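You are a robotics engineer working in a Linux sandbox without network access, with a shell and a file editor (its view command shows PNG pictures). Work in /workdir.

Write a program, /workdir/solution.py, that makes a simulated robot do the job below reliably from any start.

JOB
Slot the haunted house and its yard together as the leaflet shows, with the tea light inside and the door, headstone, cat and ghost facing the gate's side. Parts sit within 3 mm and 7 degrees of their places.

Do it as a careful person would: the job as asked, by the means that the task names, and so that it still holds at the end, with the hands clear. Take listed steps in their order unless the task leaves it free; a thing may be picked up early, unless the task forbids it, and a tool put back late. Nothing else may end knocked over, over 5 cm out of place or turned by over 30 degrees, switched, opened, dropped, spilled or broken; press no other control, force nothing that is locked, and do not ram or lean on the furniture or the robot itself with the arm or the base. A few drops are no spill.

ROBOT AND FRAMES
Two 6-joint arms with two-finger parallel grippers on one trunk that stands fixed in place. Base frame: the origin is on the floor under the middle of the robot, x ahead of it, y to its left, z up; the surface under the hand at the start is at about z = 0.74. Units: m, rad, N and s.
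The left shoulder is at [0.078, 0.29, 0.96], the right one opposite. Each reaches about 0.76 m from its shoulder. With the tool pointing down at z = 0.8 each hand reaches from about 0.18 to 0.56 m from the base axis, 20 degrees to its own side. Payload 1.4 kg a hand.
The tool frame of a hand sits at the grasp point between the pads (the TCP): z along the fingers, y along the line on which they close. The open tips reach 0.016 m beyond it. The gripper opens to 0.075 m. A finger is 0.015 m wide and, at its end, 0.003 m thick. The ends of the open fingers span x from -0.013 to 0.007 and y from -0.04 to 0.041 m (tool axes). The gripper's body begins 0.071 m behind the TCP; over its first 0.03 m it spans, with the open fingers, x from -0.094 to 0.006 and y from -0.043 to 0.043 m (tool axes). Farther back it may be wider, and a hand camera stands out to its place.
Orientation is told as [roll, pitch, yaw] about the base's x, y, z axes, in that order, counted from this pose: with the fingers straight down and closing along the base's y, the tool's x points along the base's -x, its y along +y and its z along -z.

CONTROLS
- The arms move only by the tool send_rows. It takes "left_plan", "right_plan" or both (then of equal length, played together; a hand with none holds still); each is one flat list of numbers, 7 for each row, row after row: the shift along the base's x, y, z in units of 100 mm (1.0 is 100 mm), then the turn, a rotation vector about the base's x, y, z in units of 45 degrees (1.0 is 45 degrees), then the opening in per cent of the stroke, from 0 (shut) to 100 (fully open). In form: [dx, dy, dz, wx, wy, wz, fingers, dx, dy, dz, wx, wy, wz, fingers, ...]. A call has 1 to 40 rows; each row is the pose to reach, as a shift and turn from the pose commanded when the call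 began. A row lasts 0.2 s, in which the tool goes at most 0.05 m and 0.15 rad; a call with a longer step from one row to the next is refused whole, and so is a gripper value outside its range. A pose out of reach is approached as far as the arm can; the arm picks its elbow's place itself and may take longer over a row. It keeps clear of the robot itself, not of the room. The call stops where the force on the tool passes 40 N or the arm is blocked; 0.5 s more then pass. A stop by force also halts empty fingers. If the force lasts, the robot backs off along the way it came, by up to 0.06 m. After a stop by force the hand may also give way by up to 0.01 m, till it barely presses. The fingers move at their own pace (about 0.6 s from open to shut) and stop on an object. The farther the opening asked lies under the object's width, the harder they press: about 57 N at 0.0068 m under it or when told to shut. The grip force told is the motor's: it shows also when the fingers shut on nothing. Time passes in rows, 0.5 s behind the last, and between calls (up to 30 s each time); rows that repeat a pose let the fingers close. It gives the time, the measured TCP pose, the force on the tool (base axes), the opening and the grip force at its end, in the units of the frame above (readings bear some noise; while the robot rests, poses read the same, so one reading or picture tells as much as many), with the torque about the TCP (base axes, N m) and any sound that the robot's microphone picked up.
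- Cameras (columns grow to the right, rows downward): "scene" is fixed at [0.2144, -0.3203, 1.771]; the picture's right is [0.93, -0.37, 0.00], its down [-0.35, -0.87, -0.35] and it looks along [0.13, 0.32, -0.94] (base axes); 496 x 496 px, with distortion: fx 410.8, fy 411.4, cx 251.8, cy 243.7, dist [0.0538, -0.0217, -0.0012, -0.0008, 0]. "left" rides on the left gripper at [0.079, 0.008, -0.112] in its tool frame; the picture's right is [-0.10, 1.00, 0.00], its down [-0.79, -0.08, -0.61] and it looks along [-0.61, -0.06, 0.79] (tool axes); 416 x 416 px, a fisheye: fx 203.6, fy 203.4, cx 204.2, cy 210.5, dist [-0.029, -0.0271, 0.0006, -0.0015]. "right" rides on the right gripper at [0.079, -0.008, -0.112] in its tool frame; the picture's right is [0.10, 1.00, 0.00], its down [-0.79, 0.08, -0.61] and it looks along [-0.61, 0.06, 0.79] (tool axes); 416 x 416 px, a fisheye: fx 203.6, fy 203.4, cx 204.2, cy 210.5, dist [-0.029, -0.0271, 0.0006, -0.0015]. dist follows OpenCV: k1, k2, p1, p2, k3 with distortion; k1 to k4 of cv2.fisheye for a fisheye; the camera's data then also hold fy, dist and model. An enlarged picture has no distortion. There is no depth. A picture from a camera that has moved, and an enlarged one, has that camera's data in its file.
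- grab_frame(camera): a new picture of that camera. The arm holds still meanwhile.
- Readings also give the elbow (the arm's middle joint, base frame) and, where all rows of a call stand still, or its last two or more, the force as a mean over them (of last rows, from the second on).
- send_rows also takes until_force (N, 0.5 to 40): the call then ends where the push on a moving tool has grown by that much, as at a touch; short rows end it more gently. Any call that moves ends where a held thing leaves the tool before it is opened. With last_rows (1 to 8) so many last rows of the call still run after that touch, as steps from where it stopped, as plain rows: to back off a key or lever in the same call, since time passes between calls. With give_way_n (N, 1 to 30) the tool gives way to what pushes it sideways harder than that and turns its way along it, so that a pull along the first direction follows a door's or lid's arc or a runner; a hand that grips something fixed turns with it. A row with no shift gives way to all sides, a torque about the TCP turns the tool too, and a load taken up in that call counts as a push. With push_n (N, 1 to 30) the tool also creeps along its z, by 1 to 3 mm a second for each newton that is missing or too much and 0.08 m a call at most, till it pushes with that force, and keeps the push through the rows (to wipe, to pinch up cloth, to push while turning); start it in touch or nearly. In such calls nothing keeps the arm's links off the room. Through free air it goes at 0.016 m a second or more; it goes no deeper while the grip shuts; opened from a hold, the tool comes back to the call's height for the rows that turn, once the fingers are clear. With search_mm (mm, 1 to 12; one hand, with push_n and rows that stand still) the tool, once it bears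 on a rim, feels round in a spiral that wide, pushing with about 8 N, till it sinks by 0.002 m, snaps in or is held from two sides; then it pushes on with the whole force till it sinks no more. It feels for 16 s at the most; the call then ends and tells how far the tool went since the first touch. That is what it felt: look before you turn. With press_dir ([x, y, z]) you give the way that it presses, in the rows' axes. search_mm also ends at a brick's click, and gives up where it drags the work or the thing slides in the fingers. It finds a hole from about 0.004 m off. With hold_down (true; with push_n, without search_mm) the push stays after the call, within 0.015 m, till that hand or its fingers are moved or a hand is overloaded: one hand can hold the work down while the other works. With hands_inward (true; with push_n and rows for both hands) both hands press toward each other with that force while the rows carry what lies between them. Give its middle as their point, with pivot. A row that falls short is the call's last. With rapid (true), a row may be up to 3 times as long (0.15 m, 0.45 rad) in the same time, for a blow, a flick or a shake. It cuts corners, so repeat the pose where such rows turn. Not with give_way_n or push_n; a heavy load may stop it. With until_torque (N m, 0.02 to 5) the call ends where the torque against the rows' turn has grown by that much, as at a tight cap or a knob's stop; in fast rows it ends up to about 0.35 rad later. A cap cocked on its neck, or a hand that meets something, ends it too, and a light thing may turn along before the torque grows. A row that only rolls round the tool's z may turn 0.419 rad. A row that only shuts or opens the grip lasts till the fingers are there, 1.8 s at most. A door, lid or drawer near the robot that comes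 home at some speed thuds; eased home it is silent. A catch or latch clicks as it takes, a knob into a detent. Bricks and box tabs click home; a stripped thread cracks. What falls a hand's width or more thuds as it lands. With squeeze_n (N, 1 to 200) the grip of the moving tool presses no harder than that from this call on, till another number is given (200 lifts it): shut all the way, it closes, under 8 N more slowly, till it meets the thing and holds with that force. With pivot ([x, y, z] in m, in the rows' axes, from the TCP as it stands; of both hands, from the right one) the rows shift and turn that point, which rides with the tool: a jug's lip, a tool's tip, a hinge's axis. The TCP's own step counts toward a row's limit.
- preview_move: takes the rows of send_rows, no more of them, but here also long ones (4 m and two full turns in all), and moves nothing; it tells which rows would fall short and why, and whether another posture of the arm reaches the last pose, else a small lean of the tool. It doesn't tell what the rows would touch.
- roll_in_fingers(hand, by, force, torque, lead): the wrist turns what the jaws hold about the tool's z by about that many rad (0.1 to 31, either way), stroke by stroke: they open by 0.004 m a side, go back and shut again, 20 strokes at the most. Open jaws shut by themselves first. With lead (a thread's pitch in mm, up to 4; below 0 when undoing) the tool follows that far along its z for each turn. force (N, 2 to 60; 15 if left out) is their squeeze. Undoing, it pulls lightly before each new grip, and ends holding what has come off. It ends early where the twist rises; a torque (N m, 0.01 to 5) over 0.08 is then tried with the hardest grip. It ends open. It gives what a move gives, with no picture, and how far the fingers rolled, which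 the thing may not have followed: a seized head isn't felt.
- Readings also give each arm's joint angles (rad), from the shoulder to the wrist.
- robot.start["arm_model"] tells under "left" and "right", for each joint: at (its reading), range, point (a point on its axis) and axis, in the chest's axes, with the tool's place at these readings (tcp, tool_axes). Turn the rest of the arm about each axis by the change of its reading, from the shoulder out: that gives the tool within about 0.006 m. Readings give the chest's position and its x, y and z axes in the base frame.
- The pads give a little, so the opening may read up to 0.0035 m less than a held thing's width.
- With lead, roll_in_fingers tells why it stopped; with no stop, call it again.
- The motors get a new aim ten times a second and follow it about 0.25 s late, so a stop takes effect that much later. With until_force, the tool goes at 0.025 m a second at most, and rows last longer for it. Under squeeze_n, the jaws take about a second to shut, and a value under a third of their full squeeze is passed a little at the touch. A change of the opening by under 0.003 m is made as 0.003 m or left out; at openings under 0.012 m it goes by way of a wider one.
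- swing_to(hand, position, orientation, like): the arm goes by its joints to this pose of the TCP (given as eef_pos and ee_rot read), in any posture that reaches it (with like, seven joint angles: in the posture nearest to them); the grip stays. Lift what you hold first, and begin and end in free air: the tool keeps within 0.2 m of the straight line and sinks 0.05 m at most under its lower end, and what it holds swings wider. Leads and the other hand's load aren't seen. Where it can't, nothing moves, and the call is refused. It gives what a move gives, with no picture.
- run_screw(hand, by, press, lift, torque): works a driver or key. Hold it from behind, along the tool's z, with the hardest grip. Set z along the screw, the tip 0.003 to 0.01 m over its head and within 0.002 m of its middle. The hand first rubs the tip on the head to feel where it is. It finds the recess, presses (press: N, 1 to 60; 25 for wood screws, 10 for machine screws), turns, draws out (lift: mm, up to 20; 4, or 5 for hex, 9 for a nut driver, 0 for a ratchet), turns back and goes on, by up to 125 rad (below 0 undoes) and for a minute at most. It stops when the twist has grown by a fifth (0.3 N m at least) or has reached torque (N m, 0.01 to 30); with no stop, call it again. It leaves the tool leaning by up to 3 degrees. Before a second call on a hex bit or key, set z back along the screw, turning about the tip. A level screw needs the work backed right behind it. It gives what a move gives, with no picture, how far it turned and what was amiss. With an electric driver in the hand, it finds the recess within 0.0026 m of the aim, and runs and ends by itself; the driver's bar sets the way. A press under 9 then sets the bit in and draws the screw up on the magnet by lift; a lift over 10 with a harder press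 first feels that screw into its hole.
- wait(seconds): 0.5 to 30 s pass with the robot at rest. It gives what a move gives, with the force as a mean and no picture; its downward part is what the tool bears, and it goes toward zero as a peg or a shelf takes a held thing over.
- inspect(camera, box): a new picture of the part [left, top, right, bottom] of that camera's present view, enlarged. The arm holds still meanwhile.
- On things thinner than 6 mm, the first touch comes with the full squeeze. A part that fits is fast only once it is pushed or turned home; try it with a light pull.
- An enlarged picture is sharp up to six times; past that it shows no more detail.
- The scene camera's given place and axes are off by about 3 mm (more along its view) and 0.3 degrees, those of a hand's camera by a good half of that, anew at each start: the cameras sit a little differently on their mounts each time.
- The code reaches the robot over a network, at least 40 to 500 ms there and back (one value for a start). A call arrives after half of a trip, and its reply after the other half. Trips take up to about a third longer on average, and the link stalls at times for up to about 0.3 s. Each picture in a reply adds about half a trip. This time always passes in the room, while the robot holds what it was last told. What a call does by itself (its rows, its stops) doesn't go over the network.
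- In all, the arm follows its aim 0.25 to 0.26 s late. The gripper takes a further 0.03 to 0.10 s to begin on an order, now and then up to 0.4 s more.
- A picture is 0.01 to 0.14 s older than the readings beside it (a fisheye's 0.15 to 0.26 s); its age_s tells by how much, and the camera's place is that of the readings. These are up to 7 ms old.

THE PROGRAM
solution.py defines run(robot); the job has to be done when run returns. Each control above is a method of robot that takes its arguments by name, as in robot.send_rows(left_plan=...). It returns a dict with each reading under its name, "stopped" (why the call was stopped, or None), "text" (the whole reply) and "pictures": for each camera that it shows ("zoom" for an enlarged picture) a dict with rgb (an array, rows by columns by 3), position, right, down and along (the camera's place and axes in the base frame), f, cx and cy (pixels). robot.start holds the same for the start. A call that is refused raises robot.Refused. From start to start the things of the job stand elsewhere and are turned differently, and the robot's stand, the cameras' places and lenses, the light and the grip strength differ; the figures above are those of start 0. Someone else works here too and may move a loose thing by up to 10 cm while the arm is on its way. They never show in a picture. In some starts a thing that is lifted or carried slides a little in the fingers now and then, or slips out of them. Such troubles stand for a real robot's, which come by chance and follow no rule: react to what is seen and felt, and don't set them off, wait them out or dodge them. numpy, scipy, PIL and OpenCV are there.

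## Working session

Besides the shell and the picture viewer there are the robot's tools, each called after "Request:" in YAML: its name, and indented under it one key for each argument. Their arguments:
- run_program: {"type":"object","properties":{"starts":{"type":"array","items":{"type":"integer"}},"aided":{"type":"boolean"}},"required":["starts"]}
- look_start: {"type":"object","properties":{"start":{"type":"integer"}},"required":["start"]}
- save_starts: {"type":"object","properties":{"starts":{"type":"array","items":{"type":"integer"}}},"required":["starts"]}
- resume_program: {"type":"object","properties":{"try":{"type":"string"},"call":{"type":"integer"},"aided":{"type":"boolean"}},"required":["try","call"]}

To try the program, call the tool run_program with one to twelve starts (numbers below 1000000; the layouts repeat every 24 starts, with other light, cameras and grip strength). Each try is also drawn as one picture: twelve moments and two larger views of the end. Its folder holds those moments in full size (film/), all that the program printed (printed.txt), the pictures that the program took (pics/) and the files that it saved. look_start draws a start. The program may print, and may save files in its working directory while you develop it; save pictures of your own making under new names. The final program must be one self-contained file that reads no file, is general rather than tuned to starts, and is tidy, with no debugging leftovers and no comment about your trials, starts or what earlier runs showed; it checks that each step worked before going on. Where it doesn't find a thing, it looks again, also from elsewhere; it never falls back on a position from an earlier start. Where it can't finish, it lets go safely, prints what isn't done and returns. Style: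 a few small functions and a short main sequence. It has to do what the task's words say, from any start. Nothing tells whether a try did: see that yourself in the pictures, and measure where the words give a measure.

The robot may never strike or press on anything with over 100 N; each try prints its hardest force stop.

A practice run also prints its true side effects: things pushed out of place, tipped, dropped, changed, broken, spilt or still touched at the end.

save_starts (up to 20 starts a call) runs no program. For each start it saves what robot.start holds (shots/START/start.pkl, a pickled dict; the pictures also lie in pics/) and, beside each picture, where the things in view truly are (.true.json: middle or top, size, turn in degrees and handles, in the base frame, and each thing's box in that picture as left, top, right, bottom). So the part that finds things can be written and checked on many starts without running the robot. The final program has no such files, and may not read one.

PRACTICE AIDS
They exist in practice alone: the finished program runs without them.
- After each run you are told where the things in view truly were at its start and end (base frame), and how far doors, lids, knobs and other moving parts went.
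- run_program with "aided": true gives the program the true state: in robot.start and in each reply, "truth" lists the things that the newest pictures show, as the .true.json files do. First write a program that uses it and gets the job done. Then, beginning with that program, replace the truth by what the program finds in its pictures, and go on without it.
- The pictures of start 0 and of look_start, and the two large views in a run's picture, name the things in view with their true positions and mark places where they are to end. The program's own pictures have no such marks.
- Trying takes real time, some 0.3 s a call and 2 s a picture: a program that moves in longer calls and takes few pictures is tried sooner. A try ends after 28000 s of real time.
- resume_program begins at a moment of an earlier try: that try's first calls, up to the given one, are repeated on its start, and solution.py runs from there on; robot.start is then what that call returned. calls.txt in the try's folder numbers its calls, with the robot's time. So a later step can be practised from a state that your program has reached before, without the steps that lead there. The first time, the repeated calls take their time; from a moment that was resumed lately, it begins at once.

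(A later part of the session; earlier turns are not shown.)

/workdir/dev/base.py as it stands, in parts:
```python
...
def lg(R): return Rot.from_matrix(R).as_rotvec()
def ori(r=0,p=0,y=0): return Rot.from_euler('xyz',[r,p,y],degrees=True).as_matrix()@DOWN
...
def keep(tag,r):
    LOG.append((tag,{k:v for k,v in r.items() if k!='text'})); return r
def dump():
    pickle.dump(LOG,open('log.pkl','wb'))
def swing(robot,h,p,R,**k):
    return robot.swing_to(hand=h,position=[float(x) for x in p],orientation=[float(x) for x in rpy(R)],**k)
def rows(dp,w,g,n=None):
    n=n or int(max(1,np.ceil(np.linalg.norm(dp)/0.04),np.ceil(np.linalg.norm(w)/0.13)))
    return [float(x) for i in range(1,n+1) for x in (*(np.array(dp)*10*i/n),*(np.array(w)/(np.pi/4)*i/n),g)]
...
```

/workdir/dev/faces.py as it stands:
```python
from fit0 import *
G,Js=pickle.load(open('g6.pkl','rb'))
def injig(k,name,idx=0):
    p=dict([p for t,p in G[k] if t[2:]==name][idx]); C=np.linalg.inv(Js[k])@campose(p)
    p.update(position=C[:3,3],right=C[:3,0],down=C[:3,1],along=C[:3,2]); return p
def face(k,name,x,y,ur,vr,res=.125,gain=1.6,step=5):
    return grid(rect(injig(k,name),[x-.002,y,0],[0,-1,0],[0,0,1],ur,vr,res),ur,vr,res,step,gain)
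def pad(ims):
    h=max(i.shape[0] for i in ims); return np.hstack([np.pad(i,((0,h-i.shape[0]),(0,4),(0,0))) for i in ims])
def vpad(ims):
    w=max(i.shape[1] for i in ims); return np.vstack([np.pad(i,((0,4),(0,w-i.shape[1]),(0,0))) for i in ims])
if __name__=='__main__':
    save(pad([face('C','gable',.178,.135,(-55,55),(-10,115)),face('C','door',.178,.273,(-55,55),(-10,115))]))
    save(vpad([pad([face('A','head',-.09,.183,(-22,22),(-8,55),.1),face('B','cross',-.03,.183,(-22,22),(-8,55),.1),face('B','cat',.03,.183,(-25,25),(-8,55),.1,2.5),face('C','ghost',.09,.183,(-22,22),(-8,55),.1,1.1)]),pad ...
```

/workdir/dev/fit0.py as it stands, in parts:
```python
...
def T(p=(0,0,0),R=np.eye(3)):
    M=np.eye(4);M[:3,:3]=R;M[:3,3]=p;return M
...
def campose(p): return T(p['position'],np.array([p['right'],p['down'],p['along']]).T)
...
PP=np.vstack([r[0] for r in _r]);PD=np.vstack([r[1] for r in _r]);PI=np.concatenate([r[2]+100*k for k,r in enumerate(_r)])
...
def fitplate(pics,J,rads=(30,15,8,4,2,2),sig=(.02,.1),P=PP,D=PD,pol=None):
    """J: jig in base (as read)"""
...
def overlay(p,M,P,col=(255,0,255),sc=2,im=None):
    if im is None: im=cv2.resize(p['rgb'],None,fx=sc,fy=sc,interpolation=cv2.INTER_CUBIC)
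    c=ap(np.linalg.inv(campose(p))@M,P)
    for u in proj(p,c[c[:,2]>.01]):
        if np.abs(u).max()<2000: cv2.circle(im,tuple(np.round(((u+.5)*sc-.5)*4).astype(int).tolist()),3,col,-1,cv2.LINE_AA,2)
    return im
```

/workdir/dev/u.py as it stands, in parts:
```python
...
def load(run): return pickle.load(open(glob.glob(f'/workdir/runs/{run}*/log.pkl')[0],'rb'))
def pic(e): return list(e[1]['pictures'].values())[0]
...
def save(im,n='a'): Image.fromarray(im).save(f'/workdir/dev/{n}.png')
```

View /workdir/dev/a.png

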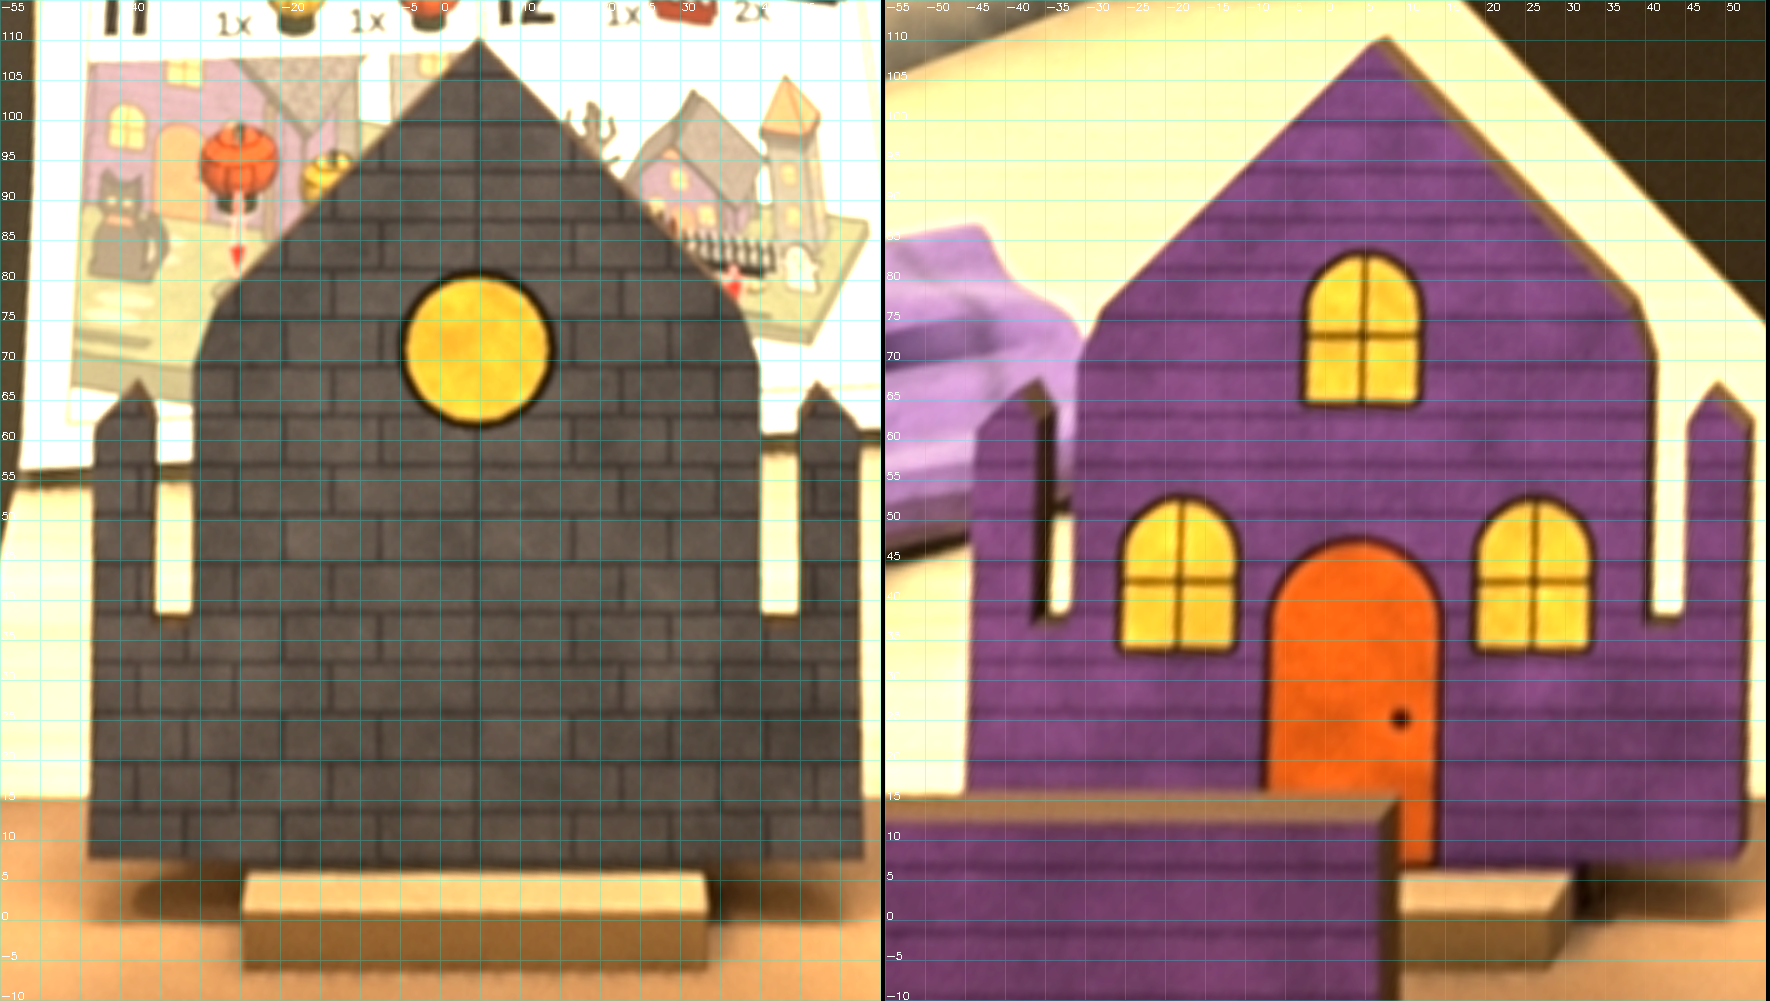

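View /workdir/dev/b.png

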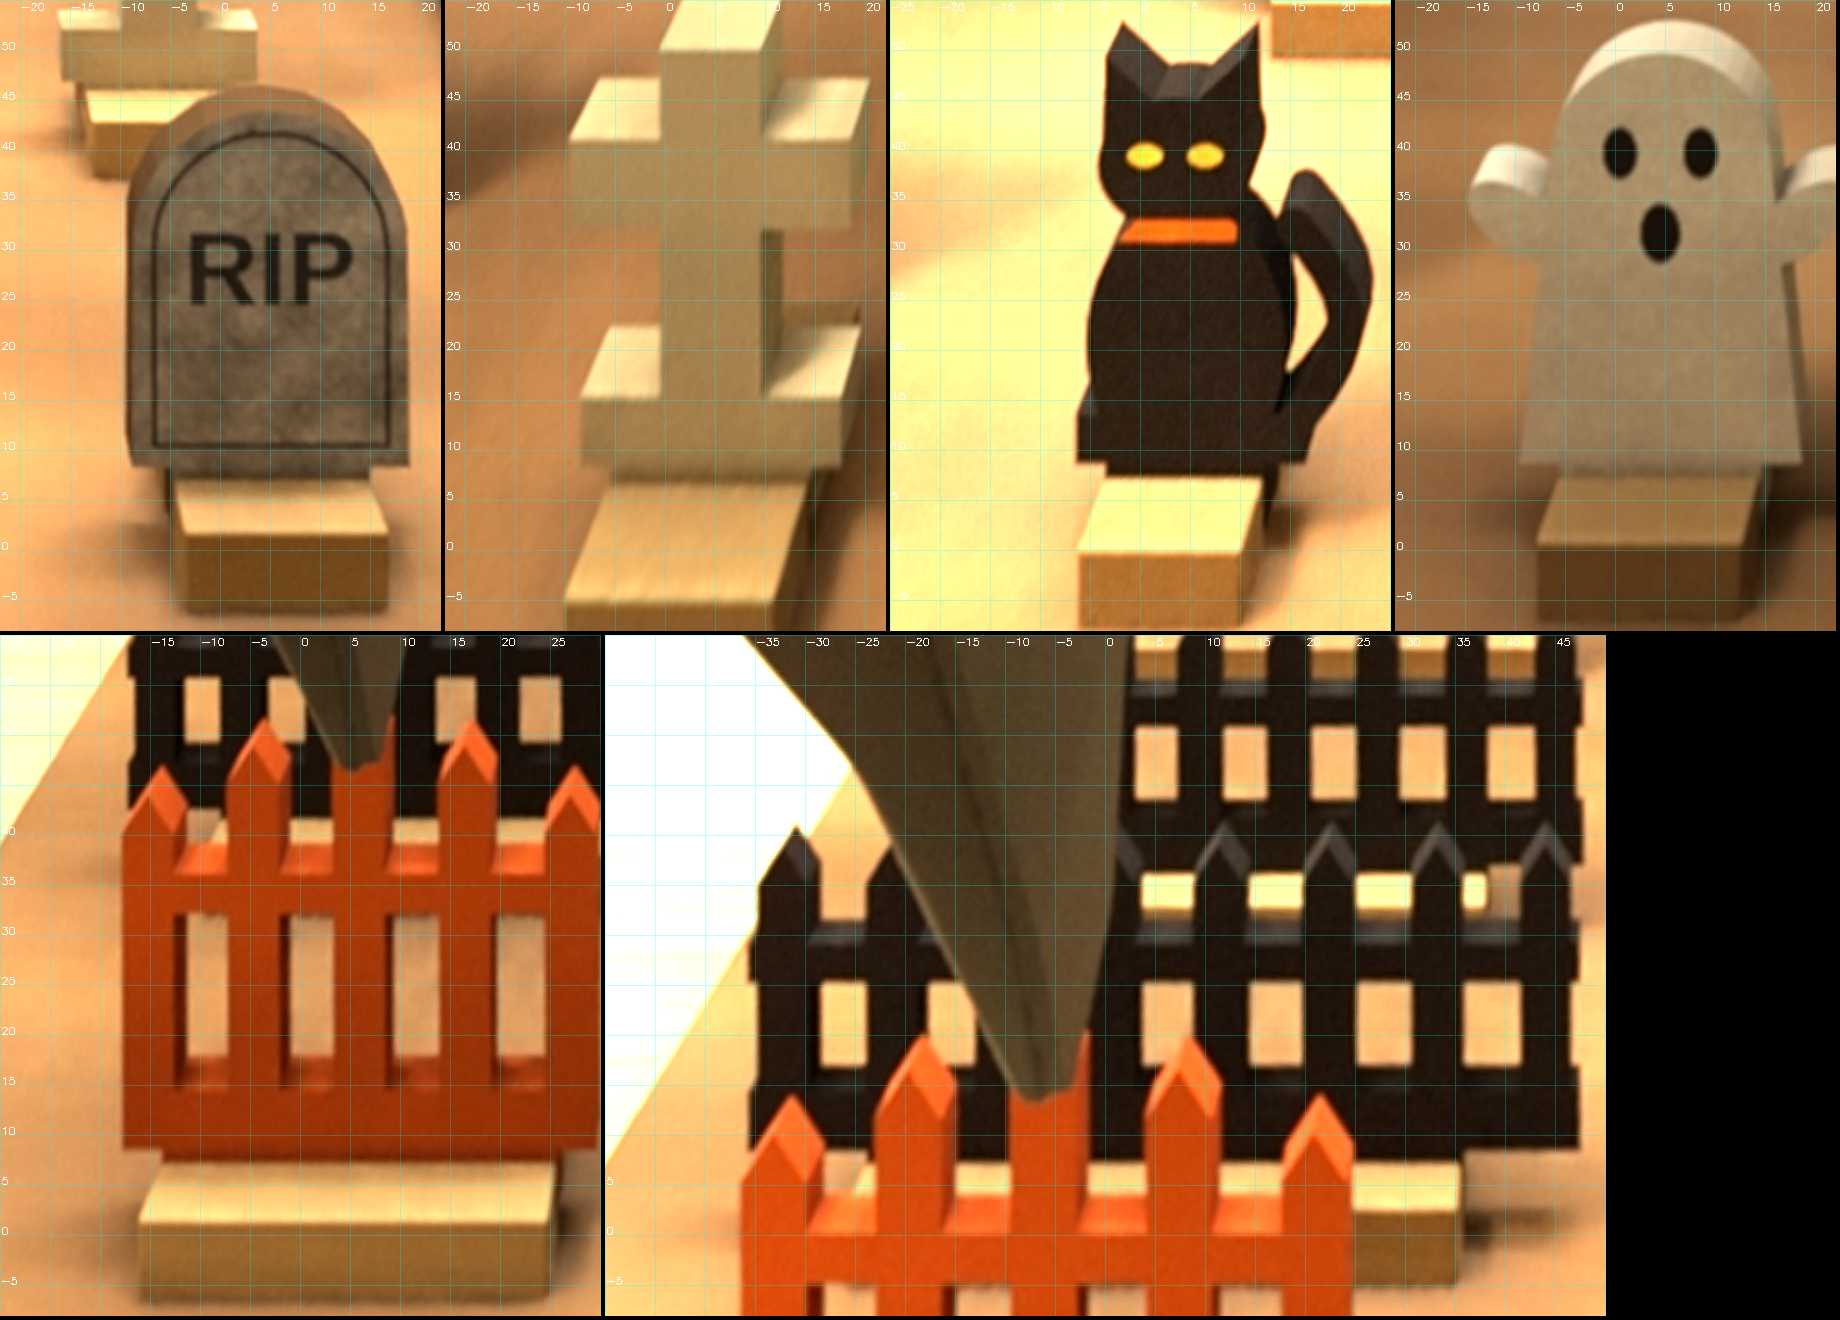

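```bash
cd /workdir/dev; cat > t.py <<'E'
from faces import *
save(pad([face('B','w2',.052,.268,(-45,45),(-10,65),gain=2),face('C','trunk',.162,.020,(-32,32),(-10,110),gain=2),face('E','top',.16,-.065,(-32,32),(-10,110),gain=2)]))
def g(k,n): return np.clip([p for t,p in G[k] if t[2:]==n][0]['rgb']*1.4,0,255).astype(np.uint8)
save(np.vstack([np.hstack([g('F','spire'),g('F','light'),g('F','roof'),g('E','tower')]),np.hstack([g('G','spire'),g('G','light'),g('G','roof'),g('D','w2')]),np.hstack([cv2.resize(p['rgb'],(416,416)) for t,p in G['S'][4:8]])]),'b')
E
python3 t.py
```

```text
(no output)
```

View /workdir/dev/a.png

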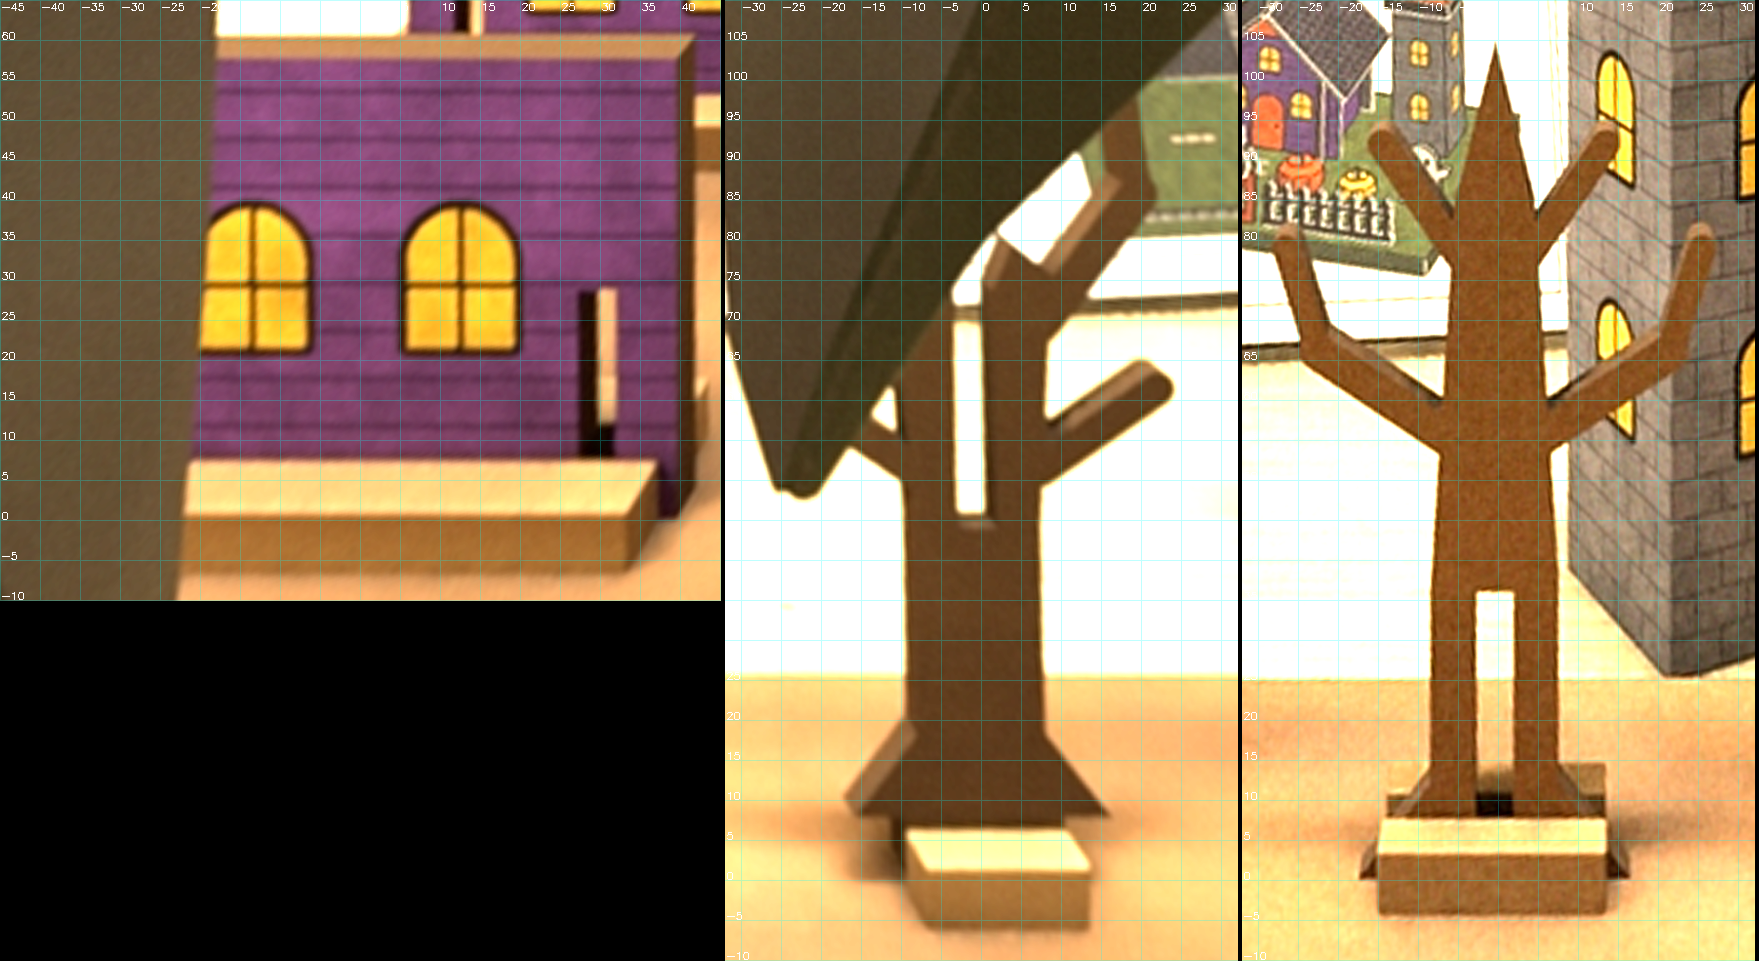

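View /workdir/dev/b.png

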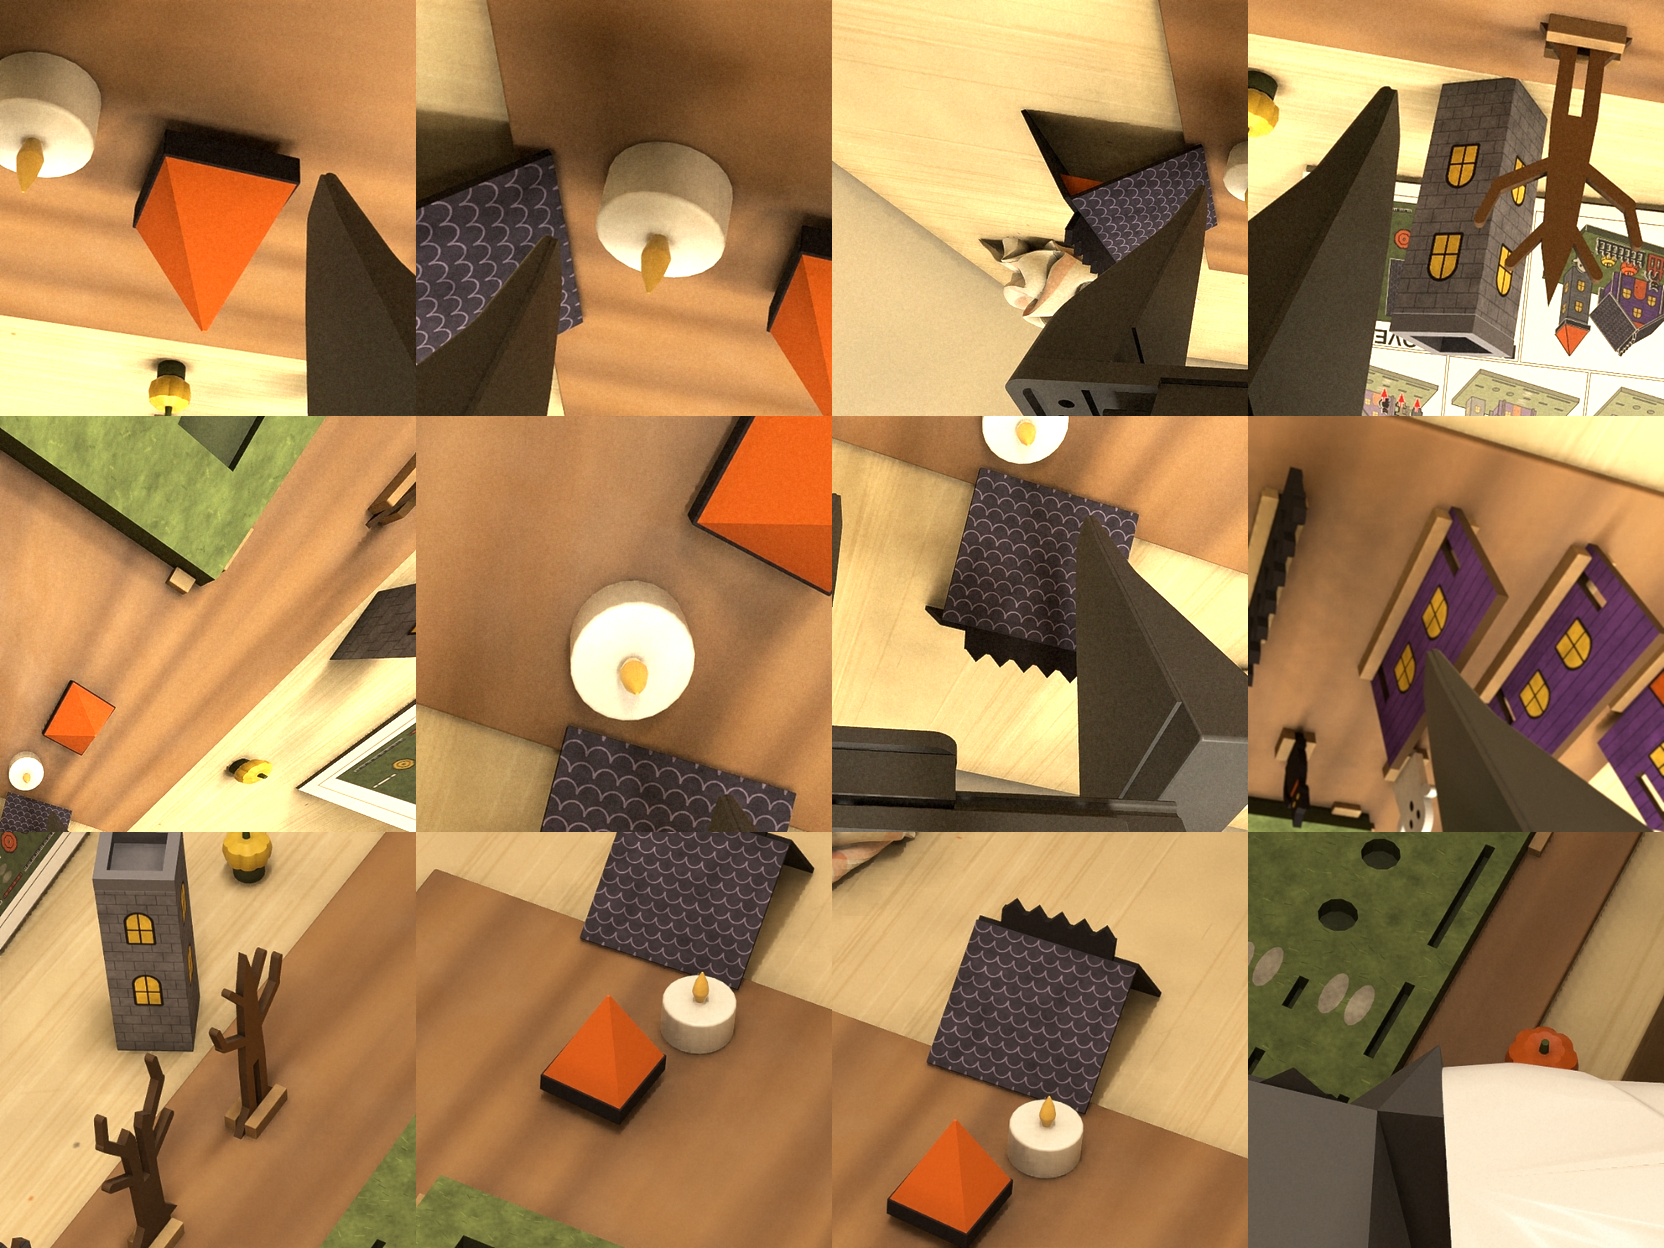

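```bash
cd /workdir; cat > dev/e4.py <<'E'
def run(robot):
    keep('start',robot.start)
    swing(robot,'right',[0.25,-0.42,1.0],ori())
    h='left'
    r=keep('sw',swing(robot,h,[0.35,-0.05,0.84],ori(0,0,-90)))
    def step(tag,dp,w=(0,0,0),extra=[]):
        r=keep(tag,robot.send_rows(left_plan=extra+rows(np.array(dp)/1000,np.radians(w),0)))
        keep('pic',robot.inspect(camera=h,box=[130,75,280,225]))
    step('0',[0,0,0],extra=rows([0,0,0],[0,0,0],0,4))
    keep('full',robot.grab_frame(camera=h))
    step('0',[0,0,0])
    for ax in range(3):
        for d in [.5]*6+[-.5]*10+[2,2,-2]:
            v=np.zeros(3);v[ax]=d;step(f'{"xyz"[ax]}{d}',v)
    for d in [.5]*5+[-.5]*8: step(f'yaw{d}',[0,0,0],[0,0,d])
    for d in [1]*3+[-1]*5: step(f'pitch{d}',[0,0,0],[0,d,0])
    for d in [1]*3+[-1]*5: step(f'roll{d}',[0,0,0],[d,0,0])
    f=keep('scene',robot.grab_frame(camera='scene'))['pictures']['scene']
    for i in range(4):
        r=keep('down',robot.send_rows(left_plan=rows([0,0,-.075 if i==0 else -.003],[0,0,0],0),**({'until_force':3} if i==0 else {})))
        print(r['text'][:900] if i==0 else (r['left_eef_pos'],r['left_force'],r['stopped']))
        keep('pic',robot.inspect(camera=h,box=[130,75,280,225]))
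    r=robot.send_rows(left_plan=rows([0,0,.08],[0,0,0],0))
    dump()
E
cat dev/base.py dev/e4.py > solution.py
```

```text
(no output)
```

Request:
run_program:
  starts: [0]

```text
start 0: the program ran to its end; ended at 157 s after 189 calls; force stops 0; side effects: none; picture: runs/007_start0/film.png
truly, at the start (base frame, m): door wall middle [0.518, 0.203, 0.802], turned -90.0 degrees; stone gable wall middle [0.518, 0.065, 0.802], turned -90.0 degrees; window wall middle [0.45, 0.203, 0.777], turned -90.0 degrees; window wall middle [0.392, 0.203, 0.777], turned -90.0 degrees; gabled roof middle [0.501, -0.323, 0.784], turned 77.0 degrees; square tower middle [0.532, -0.208, 0.804], turned -108.0 degrees; tower spire middle [0.37, -0.27, 0.779], turned -90.0 degrees; battery tea light middle [0.37, -0.35, 0.767], turned -90.0 degrees; tree trunk middle [0.502, -0.045, 0.798], turned -90.0 degrees; tree top middle [0.5, -0.13, 0.8], turned -90.0 degrees; picket fence middle [0.33, 0.203, 0.768], turned -90.0 degrees; picket fence middle [0.282, 0.203, 0.768], turned -90.0 degrees; yard gate middle [0.235, 0.203, 0.775], turned -90.0 degrees; round headstone middle [0.25, 0.113, 0.77], turned -90.0 degrees; grave cross middle [0.31, 0.113, 0.773], turned -90.0 degrees; little ghost middle [0.43, 0.113, 0.773], turned -90.0 degrees
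truly, at the end (base frame, m): door wall middle [0.518, 0.203, 0.802], turned -90.0 degrees; stone gable wall middle [0.518, 0.065, 0.802], turned -90.0 degrees; window wall middle [0.45, 0.203, 0.777], turned -90.0 degrees; window wall middle [0.392, 0.203, 0.777], turned -90.0 degrees; gabled roof middle [0.501, -0.323, 0.784], turned 77.0 degrees; square tower middle [0.532, -0.208, 0.804], turned -108.0 degrees; tower spire middle [0.37, -0.27, 0.779], turned -90.0 degrees; battery tea light middle [0.37, -0.35, 0.767], turned -90.0 degrees; tree trunk middle [0.502, -0.045, 0.798], turned -90.0 degrees; tree top middle [0.5, -0.13, 0.8], turned -90.0 degrees; picket fence middle [0.33, 0.203, 0.768], turned -90.0 degrees; picket fence middle [0.282, 0.203, 0.768], turned -90.0 degrees; yard gate middle [0.235, 0.203, 0.775], turned -90.0 degrees; round headstone middle [0.25, 0.113, 0.77], turned -90.0 degrees; grave cross middle [0.31, 0.113, 0.773], turned -90.0 degrees; little ghost middle [0.43, 0.113, 0.773], turned -90.0 degrees
clock: 150.0
left_eef_pos: [0.3459, -0.047, 0.8298]
left_ee_rot: [0.023, -0.003, -1.593]
left_force: [-1.4, 2.1, -0.9]
left_moment: [-0.02, 0.01, -0.02]
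left_grip_width: 0.0
left_grasp_force: 40.0
left_joint angles: [0.948, 0.934, 0.0, 1.065, 1.127, 1.588, -0.646]
left_elbow: [0.1959, 0.1121, 1.117]
right_eef_pos: [0.2524, -0.4213, 0.999]
right_ee_rot: [-0.007, -0.009, -0.002]
right_force: [-0.1, -0.5, 1.1]
right_moment: [0.0, 0.01, 0.02]
right_grip_width: 0.075
right_grasp_force: 0.0
right_joint angles: [-0.473, -0.033, 0.0, 1.782, 1.382, 1.573, -0.471]
right_elbow: [0.07, -0.305, 1.2239]
left joints allow a turn about the tool's z of: [1.396, -2.793]
chest position: [-0.0, 0.0002, 0.9599]
chest axes: [[1.0, 0.0, 0.0], [0.0, 1.0, 0.0], [0.0, 0.0, 1.0]]
stopped in row 1 (left hand): the force on the tool changed by as much as was asked; the commanded pose now lies on the row's line, as f
([0.3458, -0.0478, 0.8301], [3.1, -3.0, 0.0], None)
([0.3465, -0.0479, 0.8297], [1.3, -0.2, -0.5], None)
([0.3473, -0.0495, 0.8288], [1.5, -1.9, 1.2], None)
```

```bash
cd /workdir/dev; grep -a "stopped in" ../runs/007_start0/printed.txt; cat > t.py <<'E'
from fit0 import *
L=load('007')
CAM=T([.079,.008,-.112],Rot.from_matrix(np.array([[-0.097,0.9953,0],[-0.7875,-0.0768,-0.6116],[-0.6087,-0.0593,0.7912]]).T).as_matrix())
J=T([.34,-.065,.749]);first=None
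cmd=np.zeros(6);tag=''
for e in L:
    if e[0]=='pic':
        p=pic(e)
        J,r,obs=fitplate([p],J,rads=(40,30,20,15,8,4,2,2) if first is None else (12,6,3,2,2))
        Tt=np.linalg.inv(J)@campose(p)@np.linalg.inv(CAM); Tr=campose(p)@np.linalg.inv(CAM)
        q=np.array(e[1]['left_joint angles'])
        if first is None: first=(Tt,Tr,q); save(overlay(p,J,PP)); print(Tr[:3,3],J[:3,3],np.degrees(lg(J[:3,:3])))
        d=lambda A,B:np.r_[(A[:3,3]-B[:3,3])*1000,np.degrees(lg(A[:3,:3]@B[:3,:3].T))]
        f=lambda v:' '.join(f'{x:5.1f}' for x in v)
        print(f'{tag:9s}',f(d(Tr,first[1])),'|',f(d(Tt,first[0])),'|',' '.join(f'{x:4.0f}' for x in np.delete(q-first[2],2)*1000),f'{(abs(r)<.5).mean():.2f}')
    else: tag=e[0]
E
python3 t.py
```

```text
stopped in row 1 (left hand): the force on the tool changed by as much as was asked; the commanded pose now lies on the row's line, as fTraceback (most recent call last):
  File "/workdir/dev/t.py", line 11, in <module>
    q=np.array(e[1]['left_joint angles'])
               ~~~~^^^^^^^^^^^^^^^^^^^^^
KeyError: 'left_joint angles'
```

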